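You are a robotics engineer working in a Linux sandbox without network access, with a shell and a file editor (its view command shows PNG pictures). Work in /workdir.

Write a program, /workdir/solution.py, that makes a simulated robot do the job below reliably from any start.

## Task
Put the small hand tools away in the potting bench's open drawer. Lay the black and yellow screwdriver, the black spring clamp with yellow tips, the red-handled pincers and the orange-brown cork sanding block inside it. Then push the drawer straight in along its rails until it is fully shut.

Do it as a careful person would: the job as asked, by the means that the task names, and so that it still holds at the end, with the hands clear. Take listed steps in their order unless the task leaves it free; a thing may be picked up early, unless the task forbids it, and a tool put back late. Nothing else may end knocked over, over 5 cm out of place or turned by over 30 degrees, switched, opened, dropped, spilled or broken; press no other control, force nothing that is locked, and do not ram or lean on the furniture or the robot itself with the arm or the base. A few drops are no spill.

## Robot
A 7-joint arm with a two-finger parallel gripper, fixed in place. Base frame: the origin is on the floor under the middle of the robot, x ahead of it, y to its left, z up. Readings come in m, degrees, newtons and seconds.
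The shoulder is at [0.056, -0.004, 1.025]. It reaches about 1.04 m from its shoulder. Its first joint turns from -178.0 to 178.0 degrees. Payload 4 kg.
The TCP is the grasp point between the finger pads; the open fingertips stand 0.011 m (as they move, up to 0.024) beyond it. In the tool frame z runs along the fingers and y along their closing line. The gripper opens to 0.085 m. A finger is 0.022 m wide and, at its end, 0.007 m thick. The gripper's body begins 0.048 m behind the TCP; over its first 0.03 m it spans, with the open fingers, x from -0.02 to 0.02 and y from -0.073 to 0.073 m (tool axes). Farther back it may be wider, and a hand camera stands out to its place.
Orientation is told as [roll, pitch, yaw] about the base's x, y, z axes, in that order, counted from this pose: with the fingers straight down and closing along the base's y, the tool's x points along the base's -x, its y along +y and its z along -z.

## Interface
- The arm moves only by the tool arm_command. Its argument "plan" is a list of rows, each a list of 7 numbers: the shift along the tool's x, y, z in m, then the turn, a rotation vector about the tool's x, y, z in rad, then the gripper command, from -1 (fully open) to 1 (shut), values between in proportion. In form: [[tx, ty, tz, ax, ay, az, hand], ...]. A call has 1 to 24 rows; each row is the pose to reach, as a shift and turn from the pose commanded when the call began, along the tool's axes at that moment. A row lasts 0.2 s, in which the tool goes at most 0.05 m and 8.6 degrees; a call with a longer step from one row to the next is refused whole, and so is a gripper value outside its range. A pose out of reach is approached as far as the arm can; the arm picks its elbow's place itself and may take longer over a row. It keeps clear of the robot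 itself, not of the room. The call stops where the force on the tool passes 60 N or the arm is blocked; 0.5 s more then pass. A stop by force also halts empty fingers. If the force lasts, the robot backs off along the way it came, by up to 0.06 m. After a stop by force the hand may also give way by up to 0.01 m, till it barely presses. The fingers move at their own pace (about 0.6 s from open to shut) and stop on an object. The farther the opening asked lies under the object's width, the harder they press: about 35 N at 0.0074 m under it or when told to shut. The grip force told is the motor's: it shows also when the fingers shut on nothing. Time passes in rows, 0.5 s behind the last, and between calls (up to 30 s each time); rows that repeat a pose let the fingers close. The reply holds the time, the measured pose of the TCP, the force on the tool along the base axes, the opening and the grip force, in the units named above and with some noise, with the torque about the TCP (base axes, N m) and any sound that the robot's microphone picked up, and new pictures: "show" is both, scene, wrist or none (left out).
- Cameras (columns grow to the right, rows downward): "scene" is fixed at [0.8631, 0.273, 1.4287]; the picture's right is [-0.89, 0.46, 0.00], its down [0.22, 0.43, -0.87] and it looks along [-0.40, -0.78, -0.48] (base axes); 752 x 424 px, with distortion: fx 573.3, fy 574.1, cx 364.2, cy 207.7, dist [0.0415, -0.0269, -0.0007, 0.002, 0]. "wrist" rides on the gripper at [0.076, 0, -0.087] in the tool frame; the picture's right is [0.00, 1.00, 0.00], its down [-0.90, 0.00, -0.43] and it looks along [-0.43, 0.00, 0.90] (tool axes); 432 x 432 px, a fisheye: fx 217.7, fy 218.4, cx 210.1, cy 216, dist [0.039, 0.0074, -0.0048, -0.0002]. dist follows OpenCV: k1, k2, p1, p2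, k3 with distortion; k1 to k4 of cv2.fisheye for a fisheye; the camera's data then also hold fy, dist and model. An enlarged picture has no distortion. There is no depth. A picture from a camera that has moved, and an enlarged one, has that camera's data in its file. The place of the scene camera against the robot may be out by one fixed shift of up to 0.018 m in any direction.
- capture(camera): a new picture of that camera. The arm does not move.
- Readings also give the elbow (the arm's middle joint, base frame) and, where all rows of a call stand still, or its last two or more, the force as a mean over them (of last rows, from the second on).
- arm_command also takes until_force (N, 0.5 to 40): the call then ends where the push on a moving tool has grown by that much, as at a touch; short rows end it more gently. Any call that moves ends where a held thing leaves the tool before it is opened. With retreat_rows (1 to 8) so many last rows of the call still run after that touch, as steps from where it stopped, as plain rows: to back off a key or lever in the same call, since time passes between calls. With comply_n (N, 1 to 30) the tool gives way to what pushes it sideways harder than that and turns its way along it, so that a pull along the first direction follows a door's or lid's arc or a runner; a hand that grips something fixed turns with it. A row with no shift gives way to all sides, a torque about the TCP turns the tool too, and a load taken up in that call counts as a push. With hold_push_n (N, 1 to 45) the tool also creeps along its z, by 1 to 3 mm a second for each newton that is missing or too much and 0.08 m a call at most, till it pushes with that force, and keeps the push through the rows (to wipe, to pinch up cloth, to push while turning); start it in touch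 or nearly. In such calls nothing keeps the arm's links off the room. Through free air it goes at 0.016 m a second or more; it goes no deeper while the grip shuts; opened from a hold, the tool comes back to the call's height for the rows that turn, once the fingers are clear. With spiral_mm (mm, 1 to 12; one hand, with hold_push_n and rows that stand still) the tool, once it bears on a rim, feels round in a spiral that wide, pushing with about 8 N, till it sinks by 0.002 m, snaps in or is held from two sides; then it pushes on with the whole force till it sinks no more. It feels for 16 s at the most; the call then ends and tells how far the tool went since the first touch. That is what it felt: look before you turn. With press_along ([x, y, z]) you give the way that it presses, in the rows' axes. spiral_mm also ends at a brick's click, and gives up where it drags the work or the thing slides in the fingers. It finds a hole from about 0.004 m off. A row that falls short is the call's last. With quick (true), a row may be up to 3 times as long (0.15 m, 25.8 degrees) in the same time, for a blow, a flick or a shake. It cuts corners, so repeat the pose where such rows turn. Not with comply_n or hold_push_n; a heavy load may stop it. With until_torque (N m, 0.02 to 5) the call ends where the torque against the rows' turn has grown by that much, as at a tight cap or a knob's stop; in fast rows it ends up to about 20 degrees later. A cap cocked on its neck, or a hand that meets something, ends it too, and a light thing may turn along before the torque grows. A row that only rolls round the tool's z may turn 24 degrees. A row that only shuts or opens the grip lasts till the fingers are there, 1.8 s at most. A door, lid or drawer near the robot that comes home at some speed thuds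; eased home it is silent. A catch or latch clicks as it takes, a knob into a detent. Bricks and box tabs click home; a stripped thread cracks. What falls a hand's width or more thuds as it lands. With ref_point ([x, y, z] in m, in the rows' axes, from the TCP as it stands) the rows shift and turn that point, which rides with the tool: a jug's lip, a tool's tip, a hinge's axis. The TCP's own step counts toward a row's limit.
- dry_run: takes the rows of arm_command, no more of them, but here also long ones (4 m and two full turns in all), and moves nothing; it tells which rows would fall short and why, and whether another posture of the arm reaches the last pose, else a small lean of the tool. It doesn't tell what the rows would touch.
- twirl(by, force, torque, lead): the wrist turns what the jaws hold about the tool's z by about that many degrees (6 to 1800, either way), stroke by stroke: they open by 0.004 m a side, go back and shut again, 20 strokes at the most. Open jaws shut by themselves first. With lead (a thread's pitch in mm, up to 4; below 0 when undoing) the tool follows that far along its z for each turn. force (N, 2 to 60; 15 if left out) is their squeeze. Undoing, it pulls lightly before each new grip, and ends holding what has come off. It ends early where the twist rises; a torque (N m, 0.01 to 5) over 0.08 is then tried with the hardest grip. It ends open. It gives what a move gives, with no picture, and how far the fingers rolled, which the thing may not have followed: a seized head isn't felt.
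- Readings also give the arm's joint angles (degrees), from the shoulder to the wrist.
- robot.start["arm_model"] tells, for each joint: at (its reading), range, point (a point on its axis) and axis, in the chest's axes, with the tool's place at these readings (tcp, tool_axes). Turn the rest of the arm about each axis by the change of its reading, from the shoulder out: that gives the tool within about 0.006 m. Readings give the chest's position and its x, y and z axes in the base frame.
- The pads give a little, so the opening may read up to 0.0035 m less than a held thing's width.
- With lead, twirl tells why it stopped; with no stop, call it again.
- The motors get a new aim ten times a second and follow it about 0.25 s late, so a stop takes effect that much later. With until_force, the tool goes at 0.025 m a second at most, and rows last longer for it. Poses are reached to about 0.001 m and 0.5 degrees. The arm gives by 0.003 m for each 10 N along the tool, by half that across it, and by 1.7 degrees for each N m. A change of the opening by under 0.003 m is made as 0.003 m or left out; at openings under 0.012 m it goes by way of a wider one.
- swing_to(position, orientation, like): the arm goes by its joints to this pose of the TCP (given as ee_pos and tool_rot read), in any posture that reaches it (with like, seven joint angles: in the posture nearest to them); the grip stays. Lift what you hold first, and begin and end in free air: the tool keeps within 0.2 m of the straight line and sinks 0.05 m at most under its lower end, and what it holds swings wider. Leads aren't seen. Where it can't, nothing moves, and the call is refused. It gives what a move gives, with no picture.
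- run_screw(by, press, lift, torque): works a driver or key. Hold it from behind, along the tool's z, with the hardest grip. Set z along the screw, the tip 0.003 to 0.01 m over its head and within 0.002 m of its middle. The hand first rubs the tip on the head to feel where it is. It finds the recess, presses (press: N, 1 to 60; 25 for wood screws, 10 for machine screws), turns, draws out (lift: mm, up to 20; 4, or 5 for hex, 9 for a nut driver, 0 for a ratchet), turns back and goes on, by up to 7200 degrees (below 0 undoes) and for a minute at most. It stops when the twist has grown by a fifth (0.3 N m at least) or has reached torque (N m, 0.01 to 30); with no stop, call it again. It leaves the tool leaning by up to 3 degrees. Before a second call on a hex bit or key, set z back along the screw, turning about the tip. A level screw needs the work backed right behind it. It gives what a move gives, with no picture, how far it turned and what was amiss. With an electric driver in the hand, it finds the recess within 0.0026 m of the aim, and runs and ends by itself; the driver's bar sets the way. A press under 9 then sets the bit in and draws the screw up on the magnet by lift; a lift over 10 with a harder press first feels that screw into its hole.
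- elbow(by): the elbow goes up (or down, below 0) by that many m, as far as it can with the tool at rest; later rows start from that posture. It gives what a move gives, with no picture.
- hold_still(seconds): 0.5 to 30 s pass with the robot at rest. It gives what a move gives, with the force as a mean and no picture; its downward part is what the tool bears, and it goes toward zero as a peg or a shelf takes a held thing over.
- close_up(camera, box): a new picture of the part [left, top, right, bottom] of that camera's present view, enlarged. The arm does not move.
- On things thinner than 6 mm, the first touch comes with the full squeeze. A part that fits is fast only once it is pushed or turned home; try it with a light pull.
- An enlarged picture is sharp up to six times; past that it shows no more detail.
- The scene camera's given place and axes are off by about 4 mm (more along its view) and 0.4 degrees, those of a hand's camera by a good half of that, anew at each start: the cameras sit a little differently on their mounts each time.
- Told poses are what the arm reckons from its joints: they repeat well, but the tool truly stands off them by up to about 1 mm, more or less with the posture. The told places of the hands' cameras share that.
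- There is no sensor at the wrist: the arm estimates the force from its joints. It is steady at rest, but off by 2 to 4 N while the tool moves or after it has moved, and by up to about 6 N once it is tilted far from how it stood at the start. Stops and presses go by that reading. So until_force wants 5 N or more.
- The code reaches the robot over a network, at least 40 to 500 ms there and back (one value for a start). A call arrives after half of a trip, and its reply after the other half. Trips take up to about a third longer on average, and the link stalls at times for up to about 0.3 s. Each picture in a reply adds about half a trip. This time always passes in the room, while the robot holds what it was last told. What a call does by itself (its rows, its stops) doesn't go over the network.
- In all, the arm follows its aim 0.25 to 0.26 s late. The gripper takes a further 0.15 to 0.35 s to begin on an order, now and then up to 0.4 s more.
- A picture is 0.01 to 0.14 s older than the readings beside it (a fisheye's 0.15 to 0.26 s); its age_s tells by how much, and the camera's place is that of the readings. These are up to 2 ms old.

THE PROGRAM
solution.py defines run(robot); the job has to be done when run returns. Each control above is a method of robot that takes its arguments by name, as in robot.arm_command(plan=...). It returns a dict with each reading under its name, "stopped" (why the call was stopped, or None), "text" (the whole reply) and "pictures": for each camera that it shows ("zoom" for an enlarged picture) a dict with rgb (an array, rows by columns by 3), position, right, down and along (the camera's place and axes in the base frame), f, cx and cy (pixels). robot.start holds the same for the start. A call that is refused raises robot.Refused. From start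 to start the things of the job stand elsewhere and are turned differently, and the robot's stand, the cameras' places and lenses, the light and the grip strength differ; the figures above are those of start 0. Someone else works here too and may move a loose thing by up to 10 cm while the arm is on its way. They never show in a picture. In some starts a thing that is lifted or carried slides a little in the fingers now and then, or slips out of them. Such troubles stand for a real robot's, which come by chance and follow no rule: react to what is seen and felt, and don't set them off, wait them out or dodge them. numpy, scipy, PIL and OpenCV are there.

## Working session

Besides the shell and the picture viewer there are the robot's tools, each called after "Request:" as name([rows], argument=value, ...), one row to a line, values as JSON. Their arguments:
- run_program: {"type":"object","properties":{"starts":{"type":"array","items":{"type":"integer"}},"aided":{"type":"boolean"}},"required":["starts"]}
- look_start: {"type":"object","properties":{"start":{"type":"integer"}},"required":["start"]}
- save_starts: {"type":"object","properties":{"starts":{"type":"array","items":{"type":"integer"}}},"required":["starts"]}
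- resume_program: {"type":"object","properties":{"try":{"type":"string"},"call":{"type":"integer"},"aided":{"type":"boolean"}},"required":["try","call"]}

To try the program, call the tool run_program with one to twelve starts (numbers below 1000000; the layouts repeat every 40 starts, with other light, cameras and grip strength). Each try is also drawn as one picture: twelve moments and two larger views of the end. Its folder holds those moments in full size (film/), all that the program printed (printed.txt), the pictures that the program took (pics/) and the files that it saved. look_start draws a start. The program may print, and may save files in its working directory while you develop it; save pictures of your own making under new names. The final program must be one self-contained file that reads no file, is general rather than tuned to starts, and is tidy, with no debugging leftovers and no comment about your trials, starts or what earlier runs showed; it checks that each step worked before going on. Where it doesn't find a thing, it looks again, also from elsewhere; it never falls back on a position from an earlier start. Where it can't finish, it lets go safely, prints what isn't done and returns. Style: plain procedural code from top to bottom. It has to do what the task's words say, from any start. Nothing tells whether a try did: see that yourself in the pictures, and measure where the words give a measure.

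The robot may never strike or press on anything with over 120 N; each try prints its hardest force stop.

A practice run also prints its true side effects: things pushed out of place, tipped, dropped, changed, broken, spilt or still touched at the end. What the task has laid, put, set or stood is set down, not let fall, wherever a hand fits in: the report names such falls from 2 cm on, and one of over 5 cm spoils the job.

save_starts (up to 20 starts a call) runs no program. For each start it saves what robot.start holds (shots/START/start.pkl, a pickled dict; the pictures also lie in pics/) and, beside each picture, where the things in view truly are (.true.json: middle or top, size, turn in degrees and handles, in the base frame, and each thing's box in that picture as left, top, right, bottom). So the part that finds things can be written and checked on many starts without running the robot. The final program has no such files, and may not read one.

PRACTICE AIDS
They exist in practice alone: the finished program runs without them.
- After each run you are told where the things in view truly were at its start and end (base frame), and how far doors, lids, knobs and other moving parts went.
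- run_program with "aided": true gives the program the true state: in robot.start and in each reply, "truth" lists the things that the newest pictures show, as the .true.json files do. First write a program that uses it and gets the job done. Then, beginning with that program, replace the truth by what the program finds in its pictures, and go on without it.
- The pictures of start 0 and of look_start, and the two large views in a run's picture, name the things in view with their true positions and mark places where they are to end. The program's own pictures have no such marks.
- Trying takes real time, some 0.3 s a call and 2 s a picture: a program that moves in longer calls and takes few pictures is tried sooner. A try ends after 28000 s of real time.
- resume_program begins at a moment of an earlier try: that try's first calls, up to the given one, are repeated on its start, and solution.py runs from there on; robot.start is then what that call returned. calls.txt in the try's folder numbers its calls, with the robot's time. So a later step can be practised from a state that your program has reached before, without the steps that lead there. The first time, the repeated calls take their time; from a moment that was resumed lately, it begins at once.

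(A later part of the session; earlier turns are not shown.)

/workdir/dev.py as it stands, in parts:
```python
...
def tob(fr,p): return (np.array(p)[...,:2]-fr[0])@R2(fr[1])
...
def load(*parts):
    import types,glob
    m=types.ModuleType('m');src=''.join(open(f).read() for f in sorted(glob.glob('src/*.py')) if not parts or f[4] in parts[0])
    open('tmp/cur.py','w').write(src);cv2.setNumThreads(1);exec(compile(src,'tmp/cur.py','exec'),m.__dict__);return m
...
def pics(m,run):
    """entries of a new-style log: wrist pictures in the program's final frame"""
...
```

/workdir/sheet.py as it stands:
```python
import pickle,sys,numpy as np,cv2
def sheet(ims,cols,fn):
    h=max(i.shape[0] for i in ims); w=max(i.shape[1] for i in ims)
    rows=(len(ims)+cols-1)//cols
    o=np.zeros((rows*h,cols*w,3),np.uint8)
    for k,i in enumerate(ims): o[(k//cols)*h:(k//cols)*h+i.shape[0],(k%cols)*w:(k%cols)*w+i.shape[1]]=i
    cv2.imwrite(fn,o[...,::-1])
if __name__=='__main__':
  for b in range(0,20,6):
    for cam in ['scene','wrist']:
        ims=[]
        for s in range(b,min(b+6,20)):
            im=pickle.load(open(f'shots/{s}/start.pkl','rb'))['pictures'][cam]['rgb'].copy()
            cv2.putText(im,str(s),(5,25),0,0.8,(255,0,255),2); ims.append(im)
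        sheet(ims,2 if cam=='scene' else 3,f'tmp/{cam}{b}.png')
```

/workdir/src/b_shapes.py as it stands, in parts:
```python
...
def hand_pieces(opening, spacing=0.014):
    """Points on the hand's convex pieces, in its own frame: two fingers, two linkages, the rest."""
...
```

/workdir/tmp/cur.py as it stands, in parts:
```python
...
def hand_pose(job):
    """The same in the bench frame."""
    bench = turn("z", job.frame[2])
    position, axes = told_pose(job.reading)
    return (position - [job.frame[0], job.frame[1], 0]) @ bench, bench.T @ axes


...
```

```bash
cd /workdir && grep 'choose_berth sanding' runs/026_start60/log.txt | head -1 | sed 's/  */ /g'; python3 - <<'E'
from dev import *
m=load()
d=[d for d in pics(m,'026_start60') if d.n==98][0]
p,a=m.hand_pose(d.job);p[2]=0.7775
np.set_printoptions(precision=3,suppress=True)
print(p,a[:,2],a[:,0])
for i,k in enumerate(m.hand_pieces(0.062,0.005)):
    P=k@a.T+p
    if i<9 or i%4==0: print(i,P.min(0),P.max(0))
for k in ('pencil','folding rule','sanding block','spring clamp'): t=d.e['truth'][k];print(k,tob(d.fr,t['centre']),t['centre'][2],t['size'],t['foot_top_z'])
cv2.imwrite('tmp/o.png',cv2.resize(d.get()['rgb'][...,::-1],None,fx=1.4,fy=1.4))
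E
```

```text
 # choose_berth sanding block (array([-171., -24., -120.]), 'g0.727 slide 0.081 cost 15.2 grip 0.4 w62', array([ 0., 0., 3., 0., 22.]), array([-14., 8.]))
[-0.176 -0.037  0.777] [-0.237  0.138 -0.962] [-0.503 -0.864 -0.   ]
0 [-0.22  -0.035  0.768] [-0.191 -0.005  0.81 ]
1 [-0.16  -0.071  0.749] [-0.129 -0.04   0.79 ]
2 [-0.23  -0.06   0.809] [-0.152  0.003  0.885]
3 [-0.16  -0.096  0.785] [-0.091 -0.037  0.863]
4 [-0.202 -0.087  0.818] [-0.11  -0.011  0.871]
5 [-0.156 -0.032  0.854] [-0.104  0.008  0.902]
6 [-0.214 -0.145  0.855] [-0.173 -0.1    0.885]
7 [-0.221 -0.151  0.9  ] [-0.122 -0.064  0.952]
8 [-0.189 -0.089  0.864] [-0.116 -0.013  0.884]
12 [-0.182 -0.094  0.894] [-0.108 -0.017  0.915]
16 [-0.173 -0.099  0.929] [-0.099 -0.022  0.95 ]
20 [-0.166 -0.105  0.966] [-0.089 -0.026  0.987]
24 [-0.164 -0.118  1.   ] [-0.073 -0.023  1.025]
28 [-0.163 -0.131  1.035] [-0.056 -0.021  1.064]
32 [-0.157 -0.14   1.07 ] [-0.044 -0.022  1.101]
pencil [-0.101 -0.057] 0.731 [0.172, 0.008, 0.008] [0.727, 0.735]
folding rule [-0.121 -0.126] 0.744 [0.235, 0.017, 0.034] [0.727, 0.761]
sanding block [-0.172 -0.02 ] 0.784 [0.11, 0.062, 0.03] [0.751, 0.817]
spring clamp [-0.055 -0.044] 0.744 [0.152, 0.043, 0.023] [0.727, 0.761]
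```

View /workdir/tmp/o.png

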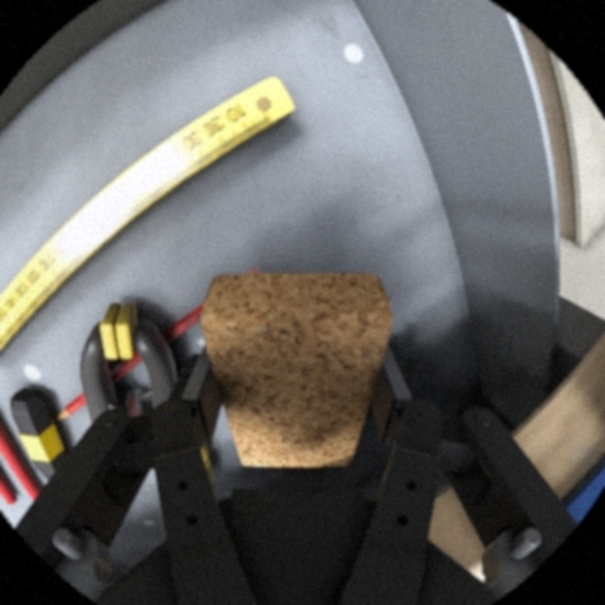

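```bash
cd /workdir && cat fin.sh mk.sh && wc -l src/*.py && cat src/a_head.py src/b*.py
```

```text
cat src/*.py | grep -v '#LOOK' | python3 -c "import sys;sys.stdout.write(sys.stdin.read().rstrip()+'\n')" > solution.py
cat src/*.py logov.py | sed 's/#LOOK/_held(job, name)/' > solution.py && python3 -c "import ast;ast.parse(open('solution.py').read())"
  201 src/a_head.py
  194 src/b_shapes.py
   88 src/c_bench.py
  258 src/d_see.py
  349 src/e_plan.py
  148 src/f_move.py
  403 src/g_steps.py
 1641 total
"""Put four hand tools into the potting bench's open drawer and push the drawer shut.

Once the bench is found, all geometry is in the bench frame: the origin lies under the middle of
the open drawer, x runs along the bench to the right, y along the rails into the bench, z up.
Lengths are in metres and angles in radians, unless a name says otherwise.
"""
import functools
import itertools
from types import SimpleNamespace as Record

import cv2
import numpy as np
from scipy import ndimage, optimize
from scipy.spatial.transform import Rotation

# ---------------------------------------------------------------- sizes of things

TOP_Z, UNDER_Z, EDGE_Y = 0.88, 0.849, 0.017         # worktop: face, underside, front edge
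FLOOR_Z, RIM_Z, HALF_WIDTH = 0.727, 0.808, 0.309    # drawer: floor, top of its sides, inside
PANEL_Y, PANEL_Z, FRONT_Y = (-0.226, -0.208), 0.835, -0.202   # its front panel and inner wall
HANDLE_Y, HANDLE_Z = -0.273, 0.778                  # the face of its handle
RECESS = 0.057                                      # the shut panel lies this far behind the edge

# Boxes as (x0, x1, y0, y1, top).
DRAWER_WALLS = [(-0.33, 0.33, PANEL_Y[0], FRONT_Y, PANEL_Z), (-0.07, 0.07, HANDLE_Y, FRONT_Y, 0.785),
                (-0.33, -HALF_WIDTH, FRONT_Y, 0.2, RIM_Z), (HALF_WIDTH, 0.33, FRONT_Y, 0.2, RIM_Z)]
WORKTOP = (-0.43, 1.2, EDGE_Y, 0.62, TOP_Z)
VICE = [(-0.375, -0.207, 0.02, 0.155, 0.895), (-0.335, -0.247, 0.02, 0.15, 0.96),
        (-0.333, -0.249, -0.035, 0.09, 1.022), (-0.356, -0.226, 0.012, 0.075, 1.022),
        (-0.375, -0.207, -0.066, -0.044, 0.94)]

# A tool lies along its own x, with its weight at x = `balance`. Its strokes are (colour, half width,
# half height, centre line) and are mirrored in y. It counts as seen from a match of `least_score`
# on, and looks the same `symmetry` times in a full turn. It may be laid down rolled about its long
# axis by one of `lay_roll_deg`. Its `spare_parts` serve to grip it where it has fallen among things.
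Tool = functools.partial(Record, symmetry=1, hinge=0.0, drag_by=None)

# A part lies at y = `aside`. It is gripped across, with the pads' rear edge at one of `stations`, the
# fingertips aimed `tip_gap` over the ground and the hand rolled by one of `roll_deg`. A wedge touches
# that edge alone.
Part = functools.partial(Record, wedge=False, aside=0.0)

TOOLS = {
    "screwdriver": Tool(
        height=0.026, balance=-0.04, least_score=0.6, lay_roll_deg=(0, 12, 24),
        lift_by=Part(width=0.028, stations=(-0.064, -0.078, -0.091), tip_gap=0.002, roll_deg=(0, 10, 20, 30)),
        spare_parts=[Part(width=0.023, stations=(-0.032, -0.05, -0.1), tip_gap=0.001, roll_deg=(0, 20, 38)),
                     Part(width=0.006, stations=(0.003, 0.018), tip_gap=0.002, roll_deg=(0, 20, 38))],
        strokes=[("steel", 0.003, 0.003, [(-0.002, 0), (0.1, 0)]),
                 ("dark", 0.0103, 0.0095, [(-0.03, 0), (-0.002, 0)]),
                 ("dark", 0.0127, 0.0115, [(-0.047, 0), (-0.03, 0)]),
                 ("yellow", 0.0138, 0.0125, [(-0.074, 0), (-0.047, 0)]),
                 ("dark", 0.0127, 0.011, [(-0.097, 0), (-0.074, 0)])]),
    "spring clamp": Tool(
        height=0.025, balance=0.003, least_score=0.38, lay_roll_deg=(0, 7, 13),
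        lift_by=Part(width=0.056, stations=(0.015,), tip_gap=0.002, roll_deg=(0, 4, 8)),
        spare_parts=[Part(width=0.052, stations=(0.032,), tip_gap=0.006, roll_deg=(0, 4, 8)),
                     Part(width=0.062, stations=(-0.015,), tip_gap=0.006, roll_deg=(0, 4, 8)),
                     *(Part(width=0.014, aside=y, stations=(0.02,), tip_gap=0.004, roll_deg=(0, 8, 16))
                       for y in (-0.02, 0.02))],
        strokes=[("steel", 0.007, 0.008, [(0.005, 0), (0.005, 0.015)]),
                 ("dark", 0.0065, 0.0115, [(0.065, 0.009), (0.054, 0.016), (0.04, 0.019),
                                           (0.015, 0.0205), (-0.02, 0.025), (-0.06, 0.035)]),
                 ("yellow", 0.0055, 0.0095, [(-0.032, 0.037), (-0.076, 0.041)]),
                 ("yellow", 0.007, 0.0105, [(0.057, 0), (0.075, 0)])]),
    "pincers": Tool(
        height=0.014, balance=-0.005, least_score=0.52, lay_roll_deg=(0, 9, 18), hinge=0.0735,
        lift_by=Part(width=0.045, stations=(-0.01,), tip_gap=-0.002, roll_deg=(0, 2, 5), wedge=True),
        drag_by=Part(width=0.022, stations=(0.058,), tip_gap=0.0, roll_deg=(0, 5, 10)),
        spare_parts=[Part(width=0.046, stations=(-0.03,), tip_gap=-0.002, roll_deg=(0, 2, 5), wedge=True),
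                     *(Part(width=0.013, aside=y, stations=(-0.03, -0.045), tip_gap=-0.001, roll_deg=(0, 12, 18, 25))
                       for y in (-0.0165, 0.0165))],
        strokes=[("dark", 0.004, 0.005, [(0.025, 0.0125), (0.048, 0.0095), (0.063, 0.002)]),
                 ("dark", 0.0095, 0.007, [(0.062, 0), (0.081, 0)]),
                 ("dark", 0.004, 0.007, [(0.079, 0.007), (0.091, 0.0145), (0.103, 0.009), (0.104, 0)]),
                 ("red", 0.0062, 0.0065, [(0.025, 0.0125), (-0.03, 0.017), (-0.107, 0.02)])]),
    "sanding block": Tool(
        height=0.03, balance=0.0, least_score=0.64, lay_roll_deg=(0, 8, 16), symmetry=2,
        lift_by=Part(width=0.062, stations=(-0.012, -0.027, 0.003, -0.042, 0.018), tip_gap=0.004, roll_deg=(0, 5, 10)),
        spare_parts=[Part(width=0.062, stations=(-0.012, -0.058, 0.036), tip_gap=0.002, roll_deg=(0, 8, 16))],
        strokes=[("cork", 0.031, 0.015, [(-0.055, 0), (0.055, 0)])]),
}

SHOULDER = np.array([0.058, 0.0, 1.025])            # in the base frame
UPPER_ARM, FOREARM, HAND_LENGTH = 0.421, 0.3145, 0.3095
MAX_OPENING, RELEASE_PLAY = 0.085, 0.007
MAX_STRETCH = 0.731                                 # shoulder to wrist
MAP_AREA, MAP_CELL, GAP_UNIT = (-0.54, 0.9, -0.45, 0.63), 0.003, 0.00025
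DRAWER_AREA = (-0.33, 0.33, -0.23, 0.11)
UP = np.array([0.0, 0.0, 1.0])


# ---------------------------------------------------------------- geometry

def wrap(angle):
    return (angle + np.pi) % (2 * np.pi) - np.pi


def turn(axis, angle):
    """Rotation matrix about the x, y or z axis."""
    i, j = {"x": (1, 2), "y": (2, 0), "z": (0, 1)}[axis]
    matrix = np.eye(3)
    matrix[i, i] = matrix[j, j] = np.cos(angle)
    matrix[j, i], matrix[i, j] = np.sin(angle), -np.sin(angle)
    return matrix


def placed(points, pose, z=0.0):
    """Points of a thing that stands at pose (x, y, yaw) on the level z."""
    return np.asarray(points) @ turn("z", pose[2]).T + [pose[0], pose[1], z]


def along_line(corners, spacing):
    """Points along a polyline, no farther apart than spacing."""
    corners = np.asarray(corners, float)
    parts = [np.linspace(a, b, int(np.linalg.norm(b - a) / spacing) + 1, endpoint=False)
             for a, b in zip(corners, corners[1:])]
    return np.vstack(parts + [corners[-1:]])


def line_of_poses(start, end, step):
    """The poses (position, axes) that lead straight from start to end in shifts of at most step."""
    swing = Rotation.from_matrix(start[1].T @ end[1]).as_rotvec()
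    count = int(max(np.linalg.norm(end[0] - start[0]) / step, np.linalg.norm(swing) / 0.13)) + 1
    return [(start[0] + (end[0] - start[0]) * t, start[1] @ Rotation.from_rotvec(swing * t).as_matrix())
            for t in np.arange(1, count + 1) / count]


def level_grid(area, z, cell):
    """The points of a level sheet over area (x0, x1, y0, y1); rows run along y, columns along x."""
    x, y = np.meshgrid(np.arange(area[0], area[1], cell), np.arange(area[2], area[3], cell))
    return np.dstack([x, y, np.full(x.shape, z)])


def fill_hull(image, pixels, value):
    hull = cv2.convexHull(np.round(np.asarray(pixels) * 16).astype(np.int32))
    cv2.fillConvexPoly(image, hull, value, cv2.LINE_8, 4)


def ramp(value, low, high):
    return np.clip((value - low) / (high - low), 0, 1)


def climb(score, guess, steps):
    """The nearby maximum of score, and its value."""
    steps = np.asarray(steps, float)
    simplex = np.vstack([np.zeros(len(steps)), np.eye(len(steps))])
    best = optimize.minimize(lambda d: -score(guess + d * steps), simplex[0], method="Nelder-Mead",
                             options={"initial_simplex": simplex, "xatol": 0.03, "fatol": 1e-3})
    return guess + best.x * steps, -best.fun


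# ---------------------------------------------------------------- pictures

def in_frame(picture, frame):
    """The picture with its camera told in the frame (x, y, yaw)."""
    axes = turn("z", frame[2])
    moved = {key: np.asarray(picture[key]) @ axes for key in ("right", "down", "along")}
    moved["position"] = (np.asarray(picture["position"]) - [frame[0], frame[1], 0]) @ axes
    return {**picture, **moved}


def project(picture, points):
    """Columns and rows at which points show, and whether they are in the field of view."""
    rays = points - picture["position"]
    x, y, z = rays @ picture["right"], rays @ picture["down"], rays @ picture["along"]
    k = picture.get("dist", np.zeros(5))
    radius = np.hypot(x, y) + 1e-9
    angle = np.arctan2(radius, z)
    if picture.get("model") == "fisheye":
        scale = angle * np.polyval([k[3], k[2], k[1], k[0], 1], angle ** 2) / radius
        x, y = x * scale, y * scale
    else:
        x, y = x / np.maximum(z, 0.01), y / np.maximum(z, 0.01)
        r2 = np.minimum(x * x + y * y, 2.0)
        scale = np.polyval([k[4], k[1], k[0], 1], r2)
        x, y = (x * scale + 2 * k[2] * x * y + k[3] * (r2 + 2 * x * x),
                y * scale + 2 * k[3] * x * y + k[2] * (r2 + 2 * y * y))
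    column = picture["cx"] + picture["f"] * x
    row = picture["cy"] + picture.get("fy", picture["f"]) * y
    rows, columns = picture["rgb"].shape[:2]
    inside = (angle < 1.05) & (column > 1) & (column < columns - 2) & (row > 1) & (row < rows - 2)
    return column.astype(np.float32), row.astype(np.float32), inside


def sample(picture, points, layer="rgb"):
    """The picture's values at a 2-D array of points, and where these are in view and not behind the hand."""
    column, row, seen = project(picture, points)
    if "hand" in picture:
        seen &= cv2.remap(picture["hand"], column, row, cv2.INTER_NEAREST) == 0
    values = cv2.remap(picture[layer], column, row, cv2.INTER_LINEAR, borderMode=cv2.BORDER_REPLICATE)
    return values.astype(np.float32), seen


def speckle_of(rgb):
    """How speckled a picture is round each pixel, as opposed to plain or striped: from 0 to 1."""
    grey = np.log(cv2.GaussianBlur(rgb[..., 1:].mean(2, np.float32), (0, 0), 0.7) + 60)
    speckle = cv2.medianBlur(np.sqrt(np.abs(cv2.cornerMinEigenVal(grey, 5))), 5)
    return ramp(speckle / float(np.clip(np.median(speckle[rgb.max(2) > 120]), 0.004, 0.008)), 1.7, 3.5)


# ---------------------------------------------------------------- shapes of the hand and the tools

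def tip_reach(opening):
    """How far the fingertips stand beyond the TCP; they swing on links of 57 mm."""
    return 0.0245 - 0.057 + np.sqrt(0.057 ** 2 - (opening / 2 - 0.0055) ** 2)


@functools.cache
def hand_pieces(opening, spacing=0.014):
    """Points on the hand's convex pieces, in its own frame: two fingers, two linkages, the rest."""
    y, z = opening / 2, tip_reach(opening)
    knuckle = (0.062 + 0.11 * opening, -0.064 - 0.33 * opening)
    finger = [(y, z - 0.04), (y, z), (y + 0.007, z), (y + 0.012, z - 0.008), (y + 0.013, z - 0.04)]
    linkage = [(0.005, -0.085), (y + 0.003, z - 0.042), (y + 0.031, z - 0.044), knuckle, (0.04, -0.1)]
    palm = [(0.043, -0.085), (0.028, -0.05), (-0.028, -0.05), (-0.043, -0.085)]
    box = [(-0.03, -0.085), (-0.056, -0.085), (-0.056, -0.124)]
    camera = [(0.066, -0.097), (0.088, -0.085), (0.099, -0.107)]
    housing = [(0.035, -0.14), (0.079, -0.14), (0.079, -0.168)]
    pieces = []
    for outline, half, side in [(finger, 0.011, 1), (finger, 0.011, -1), (linkage, 0.016, 1),
                                (linkage, 0.016, -1), (palm, 0.02, 1)]:
        rim = along_line(outline, spacing) * [side, 1]
        pieces.append(np.vstack([np.insert(rim, 0, x, 1) for x in (-half, half)]))
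    for outline, half in [(box, 0.018), (camera, 0.016), (housing, 0.046)]:
        rim = along_line(outline, spacing)
        pieces.append(np.vstack([np.insert(rim, 1, y, 1) for y in along_line([[-half], [half]], 1.5 * spacing)]))
    for back in along_line([[0.1], [0.14], [0.33]], 2 * spacing)[:, 0]:
        radius = np.interp(back, (0.2, 0.3), (0.039, 0.06))
        pieces.append(np.array([turn("z", a) @ [radius, 0, -back] for a in np.arange(10) * np.pi / 5]))
    return pieces


def hand_mask(picture, position, axes, opening):
    """The pixels of a wrist picture that the hand itself covers."""
    mask = np.zeros(picture["rgb"].shape[:2], np.uint8)
    for piece in hand_pieces(opening)[:5]:
        column, row, _ = project(picture, piece @ axes.T + position)
        fill_hull(mask, np.clip(np.c_[column, row], -3000, 3000), 1)
    margin = int(0.025 * picture["f"])
    return cv2.dilate(mask, np.ones((2 * margin + 1, 2 * margin + 1), np.uint8))


@functools.cache
def tool_pieces(name):
    """The colours and corners of a tool's convex pieces, about its middle."""
    colours, corners = [], []
    for colour, half_width, half_height, line in TOOLS[name].strokes:
        bevel = 1.0 if colour == "cork" else 0.45
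        section = [(a * w * half_width, b * h * half_height)
                   for w, h in ((1, bevel), (bevel, 1)) for a in (-1, 1) for b in (-1, 1)]
        for side in (1, -1) if any(y for _, y in line) else (1,):
            ends = np.array([(x, side * y, 0) for x, y in line])
            for a, b in zip(ends, ends[1:]):
                across = np.cross(UP, b - a) / np.linalg.norm(b - a)
                colours.append(colour)
                corners.append([end + across * w + UP * h for end in (a, b) for w, h in section])
    return colours, np.array(corners)


def gaping(name, gape):
    """The corners of a tool whose halves are spread about its hinge by this angle."""
    corners = tool_pieces(name)[1]
    sides = np.sign(corners[..., 1].mean(1, keepdims=True).round(4))
    return corners + (sides * np.abs((corners[..., 0] - TOOLS[name].hinge) * gape / 2))[..., None] * (0, 1, 0)


@functools.cache
def tool_outline(name):
    """Points round a tool's footprint, in order, at the height of its middle."""
    image = np.zeros((200, 320), np.uint8)
    for corners in tool_pieces(name)[1]:
        fill_hull(image, corners[:, :2] * 1000 + (160, 100), 1)
    image = np.maximum.accumulate(image, 0) & np.maximum.accumulate(image[::-1], 0)[::-1]
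    contour = max(cv2.findContours(image, cv2.RETR_EXTERNAL, cv2.CHAIN_APPROX_NONE)[0], key=len)
    corners = (cv2.approxPolyDP(contour, 1.2, True)[:, 0] - (160, 100)) / 1000
    return np.insert(along_line([*corners, corners[0]], 0.009), 2, 0, 1)


@functools.cache
def tool_footprint(name):
    """Points on a tool's outline and on its centre line."""
    outline = tool_outline(name)
    return np.vstack([outline, along_line([(outline[:, 0].min(), 0, 0), (outline[:, 0].max(), 0, 0)], 0.02)])


# ---------------------------------------------------------------- free room

def map_cells(points, area=MAP_AREA):
    return (np.asarray(points)[..., :2] - (area[0], area[2])) / MAP_CELL


def box_heights(boxes):
    """A height map of the boxes."""
    heights = np.zeros(level_grid(MAP_AREA, 0, MAP_CELL).shape[:2], np.float32)
    for x0, x1, y0, y1, top in sorted(boxes, key=lambda box: box[4]):
        fill_hull(heights, map_cells(list(itertools.product((x0, x1), (y0, y1)))), top)
    return heights


def top_of(name, lying):
    return lying.ground + TOOLS[name].height + 2 * max(lying.lift, 0)


def with_tools(heights, sightings):
    """The height map with the tools drawn in where they were seen."""
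    for name, lying in sightings.items():
        layer = np.zeros_like(heights)
        outline = map_cells(placed(tool_outline(name), lying.pose))
        cv2.fillPoly(layer, [np.round(outline).astype(np.int32)], top_of(name, lying))
        heights = np.maximum(heights, layer)
    return heights


def free_room(heights, ground, area=MAP_AREA):
    """For each level of a height map above the ground, the distances to what stands that high."""
    heights = np.where(heights > ground + 0.001, np.ceil(heights / 0.004) * 0.004, 0)
    levels = np.unique(heights[heights > 0])
    gaps = np.full((len(levels) + 1, *heights.shape), 255, np.uint8)
    for gap, level in zip(gaps, levels):
        cells = cv2.distanceTransform((heights < level).astype(np.uint8), cv2.DIST_L2, 5)
        gap[:] = np.minimum(cells * (MAP_CELL / GAP_UNIT), 255)
    return Record(levels=levels + 0.006, gaps=gaps, area=area)


def clearance(room, points):
    """The least sideways distance from each set of points to anything about as high as they are."""
    cells = (map_cells(points, room.area) + 0.5).astype(int)
    level = np.searchsorted(room.levels, points[..., 2])
    _, rows, columns = room.gaps.shape
    return room.gaps[level, cells[..., 1].clip(0, rows - 1), cells[..., 0].clip(0, columns - 1)].min(-1) * GAP_UNIT


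def clearance_over(room, points, spots):
    """The clearance of one set of points, shifted to each spot of a level grid of map cells."""
    points = points + spots[0, 0]
    cells = (map_cells(points, room.area) + 0.5).astype(int)
    level = np.searchsorted(room.levels, points[:, 2])
    windows = np.lib.stride_tricks.sliding_window_view(room.gaps, spots.shape[:2], (1, 2))
    on_map = (cells >= 0).all(1)
    return windows[level[on_map], cells[on_map, 1], cells[on_map, 0]].min(0) * np.float32(GAP_UNIT)


def crowding(gap):
    """The cost of coming as near to something as gap."""
    return (np.maximum(0.018 - gap, 0) / 0.006) ** 2 + 100 * (gap < 0.003)


# ---------------------------------------------------------------- the arm's reach

def hand_axes(lean, spin):
    """The hand's axes with the fingers tipped from the vertical toward lean, its camera toward spin."""
    return Rotation.from_rotvec([lean[1], -lean[0], 0]).as_matrix() @ turn("z", spin) @ turn("x", np.pi)


def lean_and_spin(axes):
    sideways = np.hypot(*axes[:2, 2]) + 1e-9
    lean = axes[:2, 2] / sideways * np.arctan2(sideways, -axes[2, 2])
    upright = hand_axes(lean, 0).T @ axes
    return lean, -np.arctan2(upright[1, 0], upright[0, 0])


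def bearing(job, position):
    offset = position - job.shoulder
    return np.arctan2(offset[..., 1], offset[..., 0])


def twist(job, position, axes):
    """How far the hand's camera is turned from facing away from the shoulder."""
    return wrap(lean_and_spin(axes)[1] - bearing(job, position))


def arm_strain(job, position, axes):
    """The cost of holding the hand so with the elbow up; infinite beyond the joints' ends."""
    wrist = position - HAND_LENGTH * axes[:, 2] - job.shoulder
    stretch = np.linalg.norm(wrist, axis=-1)
    fold = np.arccos(np.clip((stretch ** 2 + FOREARM ** 2 - UPPER_ARM ** 2) / (2 * stretch * FOREARM), -1, 1))
    slope = np.arcsin(wrist[..., 2] / stretch) - fold
    outward = wrist[..., :2] @ axes[:2, 2] / np.linalg.norm(wrist[..., :2], axis=-1)
    bend_deg = np.degrees(np.arccos(np.clip(np.cos(slope) * outward + np.sin(slope) * axes[2, 2], -1, 1)))
    twist_deg = np.degrees(np.abs(twist(job, position, axes)))
    cost = (2 * ramp(stretch, 0.69, MAX_STRETCH) ** 2 + 2 * ramp(stretch, 0.36, 0.29) ** 2
            + 2 * ramp(bend_deg, 85, 110) ** 2 + 2 * ramp(twist_deg, 100, 170) ** 2)
    possible = (stretch > 0.29) & (stretch < MAX_STRETCH) & (bend_deg < 110) & (twist_deg < 170)
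    return np.where(possible, cost, np.inf)


def drawn_in(job, position, axes):
    """The position, drawn level toward the shoulder as far as the arm's length demands."""
    wrist = position - HAND_LENGTH * axes[:, 2] - job.shoulder
    radius = np.hypot(wrist[0], wrist[1])
    allowed = np.sqrt(max(MAX_STRETCH ** 2 - wrist[2] ** 2, 0.01)) - 1e-6
    return position - wrist * [1, 1, 0] * max(0.0, 1 - allowed / radius)
```

```bash
cd /workdir && cat src/c*.py src/d*.py
```

```text
# ---------------------------------------------------------------- finding the bench

def guess_bench(pictures):
    """The likeliest bench frame: a grey drawer before a wooden top, with a blue vice at its left."""
    cell, reach = 0.015, 1.5
    patches = [("wood", TOP_Z, [((-0.2, 0.6, 0.03, 0.25), 1.0), ((-0.25, 0.25, -0.2, 0.0), -1.0)]),
               ("grey", RIM_Z, [((-0.3, 0.3, -0.22, -0.03), 0.7)]),
               ("blue", 0.94, [((-0.35, -0.23, -0.02, 0.14), 1.5)])]
    layers = []
    for colour, z, _ in patches:
        total, count = 0, 0
        for picture in pictures:
            rgb, seen = sample(picture, level_grid((-reach, reach, -reach, reach), z, cell))
            warmth = (rgb[..., 0] - rgb[..., 2]) / (rgb.max(2) + 20)
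            share = {"wood": ramp(rgb[..., 0], 190, 230) * ramp(rgb[..., 1], 150, 190),
                     "grey": ramp(np.abs(warmth + 0.03), 0.12, 0.05) * ramp(rgb[..., 0], 215, 190),
                     "blue": ramp(warmth, -0.2, -0.35)}[colour]
            total, count = total + share * seen, count + seen
        layers.append((total / np.maximum(count, 1)).astype(np.float32))
    half = 45
    guesses = []
    for yaw in np.radians(np.arange(-180, 180, 3)):
        score = 0
        for layer, (_, _, areas) in zip(layers, patches):
            kernel = np.zeros((2 * half + 1, 2 * half + 1), np.float32)
            for (x0, x1, y0, y1), weight in areas:
                corners = placed(list(itertools.product((x0, x1), (y0, y1), (0,))), (0, 0, yaw))
                fill_hull(kernel, corners[:, :2] / cell + half, weight * cell ** 2 / (x1 - x0) / (y1 - y0))
            score = score + cv2.filter2D(layer, -1, kernel, borderType=cv2.BORDER_CONSTANT)
        row, column = np.unravel_index(score.argmax(), score.shape)
        guesses.append((score.max(), np.array([column * cell - reach, row * cell - reach, yaw])))
    return max(guesses, key=lambda guess: guess[0])[1]


def edge_score(pictures, edges, blur):
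    """How well these straight edges, given by their ends, show in the pictures: from 0 to 1."""
    points = np.linspace(edges[:, 0], edges[:, 1], 24, axis=1)
    offsets = np.array([-1.6, -1.0, -0.4, 0.4, 1.0, 1.6])
    total, count = 0.0, 20.0
    for picture in pictures:
        across = np.cross(points - picture["position"], points[:, -1:] - points[:, :1])
        across *= blur / np.linalg.norm(across, axis=2, keepdims=True)
        rgb, seen = sample(picture, np.vstack([points + across * offset for offset in offsets]))
        rgb = np.log(rgb + 60).reshape(6, *points.shape)
        seen = seen.reshape(6, *points.shape[:2]).all(0)
        step = np.tanh(3 * np.tensordot([-0.2, -0.35, -0.45, 0.45, 0.35, 0.2], rgb, 1))
        total += np.abs((step * seen[..., None]).sum(1)).mean(1).sum()
        count += seen.sum()
    return total / count


def fit_bench(pictures, frame):
    """The frame nearby in which the edges of worktop, vice and drawer fit the pictures best, and its score."""
    edges = [((-0.19, EDGE_Y, TOP_Z), (0.5, EDGE_Y, TOP_Z)), ((-0.19, EDGE_Y, UNDER_Z), (0.3, EDGE_Y, UNDER_Z)),
             ((VICE[0][1], 0.04, 0.888), (VICE[0][1], 0.14, 0.888)),
             ((-0.3, FRONT_Y, FLOOR_Z), (0.3, FRONT_Y, FLOOR_Z))]
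    edges += [((-0.32, y, PANEL_Z), (0.32, y, PANEL_Z)) for y in PANEL_Y]
    edges += [((x, -0.19, z), (x, -0.02, z)) for x in (-HALF_WIDTH, HALF_WIDTH) for z in (FLOOR_Z, RIM_Z)]

    def score(trial, blur):
        return edge_score(pictures, placed(edges, trial), blur)

    shifts = np.arange(-0.08, 0.081, 0.008)
    turns = np.radians(np.arange(-10, 11, 2))
    sweeps = [(([0], shifts, turns), 0.008), ((shifts, [0], [0]), 0.008), (([0], shifts / 2, turns / 4), 0.004)]
    for trials, blur in sweeps:
        frames = [frame + turn("z", frame[2]) @ trial for trial in itertools.product(*trials)]
        frame = max(frames, key=functools.partial(score, blur=blur))
    for blur in (0.005, 0.0025):
        frame, best = climb(functools.partial(score, blur=blur), frame, (blur, blur, 3 * blur))
    return frame, best


def camera_offset(shots):
    """How far the wrist camera sits from its told place, judged by the outlines of the open fingertips."""
    y, z = MAX_OPENING / 2, 0.008
    outline = np.array([(-0.011, y, z - 0.03), (-0.011, y, z), (0.011, y, z), (0.011, y + 0.006, z)])
    edges = np.vstack([np.stack([outline[:-1], outline[1:]], 1) * (1, side, 1) for side in (-1, 1)])

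    def score(offset, blur):
        return sum(edge_score([shot.picture], (edges - offset) @ shot.axes.T + shot.position, blur) for shot in shots)

    offset = np.zeros(3)
    for blur in (0.003, 0.0012, 0.0005):
        offset, _ = climb(functools.partial(score, blur=blur), offset, (blur, blur, blur))
    return offset if np.linalg.norm(offset) < 0.016 else np.zeros(3)


# ---------------------------------------------------------------- seeing the tools

# For each colour: the contrast to its surroundings at which it begins to count, and its weight.
COLOURS = {"dark": (0.2, 1.0), "steel": (0.1, 0.2), "yellow": (0.07, 0.8), "red": (0.15, 1.5), "cork": (0.4, 1.0)}
PATCH_AREA, PATCH_CELL, SEARCH_CELL = (-0.14, 0.141, -0.08, 0.081), 0.00125, 0.004
SEARCH_AREAS = {TOP_Z: (-0.43, 0.72, -0.09, 0.5), FLOOR_Z: (-0.33, 0.33, -0.23, 0.14)}


def tints(rgb):
    """How far green falls short of red, and blue of green."""
    red, green, blue = np.moveaxis(rgb, -1, 0) + 8
    return 1 - green / red, 1 - blue / green


def steepness(picture, points):
    """The sine of the angle at which the camera looks down on the points."""
    rays = picture["position"] - points
    return rays[..., 2] / np.linalg.norm(rays, axis=-1)


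def in_sight(picture, points):
    """Whether the camera's view of these points in the drawer passes its walls and the worktop."""
    eye = picture["position"]
    slope = (eye - points)[..., :2] / (eye - points)[..., 2:]
    rim, panel, under, top = [points[..., :2] + slope * (z - points[..., 2:]) for z in (RIM_Z, PANEL_Z, UNDER_Z, TOP_Z)]
    return ((np.abs(rim[..., 0]) < HALF_WIDTH) & (panel[..., 1] > FRONT_Y)
            & (np.maximum(under, top)[..., 1] < EDGE_Y - 0.003))


def earthenware(rgb, cell):
    """Where a sheet of colours shows a broad stretch of terracotta."""
    redness, yellowness = tints(cv2.blur(rgb, (3, 3)))
    terracotta = ((redness > 0.34) & (yellowness > 0.17)).astype(np.uint8)
    thin = (cv2.distanceTransform(terracotta, cv2.DIST_L2, 5) * cell < 0.02).astype(np.uint8)
    return cv2.distanceTransform(thin, cv2.DIST_L2, 5) * cell < 0.023


def cork_in(rgb, speckle, on_wood):
    """How much each point of a sheet looks like cork: speckled, and more golden than wood or clay but not yellow."""
    redness, yellowness = tints(cv2.blur(rgb, (3, 3)))
    gold = yellowness - 0.5 * redness
    wood = float(np.clip(np.median(np.append(gold[on_wood & (gold > 0.05)], 0)), 0.105, 0.16))
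    cork = 0.9 * ramp(gold, wood + 0.012, wood + 0.07) + 0.55 * speckle * ramp(gold, 0.08, 0.14)
    return np.minimum(cork, 1) * ramp(gold, 0.45, 0.35) * ramp(yellowness - redness, -0.02, 0.02)


def view_of(picture, points):
    """How much each point of a sheet has of each colour, and where nothing known hides it."""
    rgb, seen = sample(picture, points)
    seen &= steepness(picture, points) > 0.37
    on_worktop = points[..., 2].mean() > UNDER_Z
    seen &= ~earthenware(rgb, np.linalg.norm(points[0, 1] - points[0, 0])) if on_worktop else in_sight(picture, points)
    redness, yellowness = tints(rgb)
    darkness = -np.log(rgb.max(-1) + 60)
    return {"dark": darkness, "steel": darkness,
            "yellow": np.clip(yellowness - np.abs(redness), 0.05, 0.4),
            "red": np.clip(redness - np.abs(yellowness), 0, 0.45),
            "cork": cork_in(rgb, sample(picture, points, "speckle")[0], seen & on_worktop)}, seen


def patch_at(picture, middle, axes):
    """The part of a picture round a tool's middle, laid out in the plane of the tool."""
    measures, seen = view_of(picture, level_grid(PATCH_AREA, 0, PATCH_CELL) @ axes.T + middle)
    return Record(measures=measures, seen=seen.astype(np.uint8), eye=(picture["position"] - middle) @ axes)


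def silhouettes(name, corners, eye, cell):
    """For each colour of a tool, what it covers of a patch as the eye sees it, and a fringe round that."""
    shadows = eye[:2] + (corners[..., :2] - eye[:2]) * eye[2] / np.maximum(eye[2] - corners[..., 2:], 0.005)
    x0, x1, y0, y1 = PATCH_AREA
    labels = np.zeros((int((y1 - y0) / cell) + 1, int((x1 - x0) / cell) + 1), np.uint8)
    colours = tool_pieces(name)[0]
    for k in np.argsort(-np.linalg.norm(corners.mean(1) - eye, axis=1)):
        fill_hull(labels, (shadows[k] - (x0, y0)) / cell, colours.index(colours[k]) + 1)
    brush = np.ones((2 * round((0.016 if "cork" in colours else 0.007) / cell) + 1,) * 2, np.uint8)
    covers = {colour: (labels == colours.index(colour) + 1).astype(np.uint8) for colour in dict.fromkeys(colours)}
    return [(colour, cover, cv2.dilate(cover, brush) & (labels == 0)) for colour, cover in covers.items()]


def match(name, patch, corners):
    """How clearly a tool with these corners stands out in the patch, and how much of it is in view."""
    total, shown, whole = 0.0, 0.0, 0.0
    for colour, cover, fringe in silhouettes(name, corners, patch.eye, PATCH_CELL):
        least, weight = COLOURS[colour]
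        (inner, inner_spread), (outer, outer_spread) = [
            np.ravel(cv2.meanStdDev(patch.measures[colour], mask=mask & patch.seen)) for mask in (cover, fringe)]
        share = min(cv2.countNonZero(mask & patch.seen) / (cv2.countNonZero(mask) + 1) for mask in (cover, fringe))
        noise = 2 * (inner_spread ** 2 + outer_spread ** 2) + least ** 2
        total += weight * share * (inner - outer) / np.sqrt((inner - outer) ** 2 + noise)
        shown, whole = shown + weight * share, whole + weight
    return total / (0.9 * shown + 0.1 * whole), shown / whole


def presumed(pose, ground):
    """A sighting of a tool that lies flat at this pose, until a picture tells better.

    The middle of a tool that is propped on something is higher by `lift`, and its plane is turned by `tilt`.
    """
    return Record(pose=pose, ground=ground, lift=0.0, tilt=np.eye(3), gape=0.0, quality=0.0)


def tool_frame(name, lying):
    """The middle and the axes of a tool that lies so."""
    middle = np.r_[lying.pose[:2], lying.ground + lying.lift + TOOLS[name].height / 2]
    return middle, lying.tilt @ turn("z", lying.pose[2])


def fit_lying(name, picture, guess):
    """The sighting of a tool that fits the picture best near this guess and in its plane."""
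    tool = TOOLS[name]
    middle, axes = tool_frame(name, guess)
    patch = patch_at(picture, middle, axes)

    def likeness(trial):
        return match(name, patch, placed(gaping(name, trial[3]), trial))

    fit, steps = np.zeros(4), (0.004, 0.004, 0.06, 0.04)
    if likeness(fit)[1] > 0.3:
        fit[:3], score = climb(lambda trial: likeness([*trial, 0])[0], fit[:3], steps[:3])
        if tool.hinge:
            spread = max((fit + np.array([0, -tool.hinge * side, side, 1]) * gape for side in (-0.5, 0, 0.5)
                          for gape in np.arange(0.05, 0.65, 0.06)), key=likeness)
            if likeness(spread)[0] > score + 0.03:
                fit, _ = climb(lambda trial: likeness(trial)[0], spread, steps)
    score, shown = likeness(fit)
    shift = axes[:, :2] @ fit[:2]
    return Record(pose=guess.pose + [*shift[:2], fit[2]], ground=guess.ground, lift=guess.lift + shift[2],
                  tilt=guess.tilt, gape=abs(fit[3]), score=score, shown=shown, eye=picture["position"],
                  quality=score + 0.4 * (shown + steepness(picture, middle)))


def fit_propped(name, pictures, flat):
    """The sighting that fits all the pictures, for a tool that may be propped up instead of lying flat as seen."""
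    corners = gaping(name, flat.gape)

    def refined(middle, axes, freedom):
        patches = [patch_at(picture, middle, axes) for picture in pictures]

        def likeness(trial):
            shift, swing = np.split(trial * freedom, 2)
            moved = corners @ Rotation.from_rotvec(-swing).as_matrix() + shift
            scores, shown = np.transpose([match(name, patch, moved) for patch in patches])
            return scores @ shown / max(shown.sum(), 1.5)

        fit, score = climb(likeness, np.zeros(6), (0.005, 0.005, 0.005, 0.15, 0.06, 0.06))
        shift, swing = np.split(fit * freedom, 2)
        return Record(score=score, middle=middle + axes @ shift, axes=axes @ Rotation.from_rotvec(swing).as_matrix())

    middle, axes = tool_frame(name, flat)
    ray = (flat.eye - middle) / (flat.eye - middle)[2]
    can_roll = np.ptp(corners[..., 1]) > 0.03
    slants = itertools.product(both_ways((0, 20, 48)), both_ways((0, 35 * can_roll)))
    fits = [Record(middle=middle + ray * (0.09 * abs(pitch) + 0.025 * abs(roll)),
                   axes=axes @ turn("y", pitch) @ turn("x", roll)) for pitch, roll in slants]
    for count in (3, 1, 1):
        fits = [refined(fit.middle, fit.axes, (1, 1, 1, can_roll, 1, 1)) for fit in fits]
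        fits = sorted(fits, key=lambda fit: -fit.score)[:count]
    level = refined(middle, axes, (1, 1, 0, 0, 0, 1))
    best = fits[0] if fits[0].score > level.score + 0.035 else level
    yaw = lean_and_spin(best.axes @ turn("x", np.pi))[1]
    return Record(pose=np.r_[best.middle[:2], yaw], ground=flat.ground, lift=best.middle[2] - middle[2] + flat.lift,
                  tilt=best.axes @ turn("z", -yaw), gape=flat.gape, score=best.score, quality=best.score + 0.8)


def likely_poses(name, picture, ground, area):
    """The poses in this area of the worktop or the drawer at which the picture looks most like the tool."""
    points = level_grid(area, ground + TOOLS[name].height / 2, SEARCH_CELL)
    measures, seen = view_of(picture, points)
    if seen.sum() < 500:
        return []
    box = ndimage.find_objects(ndimage.binary_dilation(seen, iterations=5).astype(np.uint8))[0]
    measures = {colour: ((values - np.median(values[seen])) * seen)[box] for colour, values in measures.items()}
    points = points[box]
    yaws = np.radians(np.arange(0, 360 / TOOLS[name].symmetry, 9))
    scores = np.ones((len(yaws), 1, 1), np.float32) * ((ground < TOP_Z) | (points[..., 1] > EDGE_Y - 0.02))
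    for score, yaw in zip(scores, yaws):
        for colour, kernel in search_kernels(name, yaw):
            contrast = cv2.filter2D(measures[colour], -1, kernel, borderType=cv2.BORDER_CONSTANT)
            score *= np.tanh(np.maximum(contrast, 0) / (3 * COLOURS[colour][0]))
    poses = []
    while len(poses) < 5 and scores.max() > 0.03:
        k, row, column = np.unravel_index(scores.argmax(), scores.shape)
        poses.append(np.r_[points[row, column, :2], yaws[k]])
        near = np.linalg.norm(points - points[row, column], axis=2) < 0.04
        scores[(np.abs(wrap(yaws - yaws[k])) < 0.8)[:, None, None] & near] = 0
    return poses


@functools.cache
def search_kernels(name, yaw):
    """Filters that compare each main colour of a tool so turned with its fringe."""
    kernels = []
    for colour, cover, fringe in silhouettes(name, tool_pieces(name)[1], UP, SEARCH_CELL):
        if colour != "steel":
            kernel = np.pad(cover / cover.sum() - fringe / fringe.sum(), ((15, 15), (0, 0))).astype(np.float32)
            kernels.append((colour, ndimage.rotate(kernel, -np.degrees(yaw), reshape=False, order=1)))
    return kernels


def has_moved(before, after):
    return np.linalg.norm(after.pose[:2] - before.pose[:2]) > 0.012 or abs(wrap(after.pose[2] - before.pose[2])) > 0.12


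def find_tool(name, pictures, ground, known=None, strictness=1.0):
    """The clearest sighting of a tool on this ground, or None. With a known sighting, look near that and favour it."""
    tool = TOOLS[name]
    area = np.repeat(known.pose[:2], 2) + (-0.2, 0.2, -0.2, 0.2) if known else SEARCH_AREAS[ground]
    fits = [fit_lying(name, picture, known) for picture in pictures if known]
    if not known or known.tilt[2, 2] > 0.999:
        fits += [fit_lying(name, picture, presumed(pose, ground)) for picture in pictures
                 for pose in likely_poses(name, picture, ground, area)]
    for fit in fits if known else ():
        fit.pose[2] = known.pose[2] + wrap((fit.pose[2] - known.pose[2]) * tool.symmetry) / tool.symmetry
    clear = [fit for fit in fits if fit.score > strictness * tool.least_score and fit.shown > 0.5]
    expected = [fit for fit in fits if fit.score > 0.8 * tool.least_score and fit.shown > 0.3
                and known and not has_moved(known, fit)]
    ranked = [(fit.quality, fit) for fit in clear] + [(fit.quality + 0.12, fit) for fit in expected]
    return max(ranked, key=lambda entry: entry[0])[1] if ranked else None


# ---------------------------------------------------------------- seeing what is in the way

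def drawer_contents(pictures):
    """A height map of the coloured things in the grey drawer.

    What no picture shows counts as taken. Glare hides colour, so it counts as floor only where all pictures have it.
    """
    floor = level_grid(MAP_AREA, FLOOR_Z, MAP_CELL)
    taken = (np.abs(floor[..., 0]) < HALF_WIDTH) & (floor[..., 1] > FRONT_Y) & (floor[..., 1] < -FRONT_Y)
    heights = np.zeros(taken.shape, np.float32)
    for height in np.arange(0.004, 0.04, 0.008):
        bright_floor = np.ones_like(taken)
        for picture in pictures:
            rgb, seen = sample(picture, floor + height * UP)
            seen &= in_sight(picture, floor + height * UP)
            if seen.any():
                relative = cv2.blur(rgb + 20, (2, 2)) / np.median(rgb[seen] + 20, axis=0)
                coloured = ndimage.binary_opening(seen & (relative.min(2) < 0.84 * relative.max(2)), np.ones((2, 2)))
                glare = seen & ((rgb.max(2) > 248) | (relative.max(2) > 1.38))
                things = ndimage.binary_fill_holes(ndimage.binary_dilation(coloured))
                taken &= things | glare | ~seen
                bright_floor &= glare & ~things
        taken &= ~bright_floor
        heights[taken] = FLOOR_Z + height + 0.004
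    return heights


def pots_in(pictures):
    """A height map of the clay pots on the worktop, which flare out above their feet."""
    top = level_grid(MAP_AREA, TOP_Z, MAP_CELL)
    views = [sample(picture, top) for picture in pictures]
    clay = np.array([earthenware(rgb, MAP_CELL) for rgb, _ in views])
    seen = np.array([seen for _, seen in views])
    feet = (clay & seen).any(0) & (clay | ~seen).all(0) & (top[..., 1] > EDGE_Y)
    feet = ndimage.binary_opening(feet, iterations=7)
    return np.float32(TOP_Z + 0.145) * (cv2.distanceTransform(np.uint8(~feet), cv2.DIST_L2, 5) * MAP_CELL < 0.031)
```

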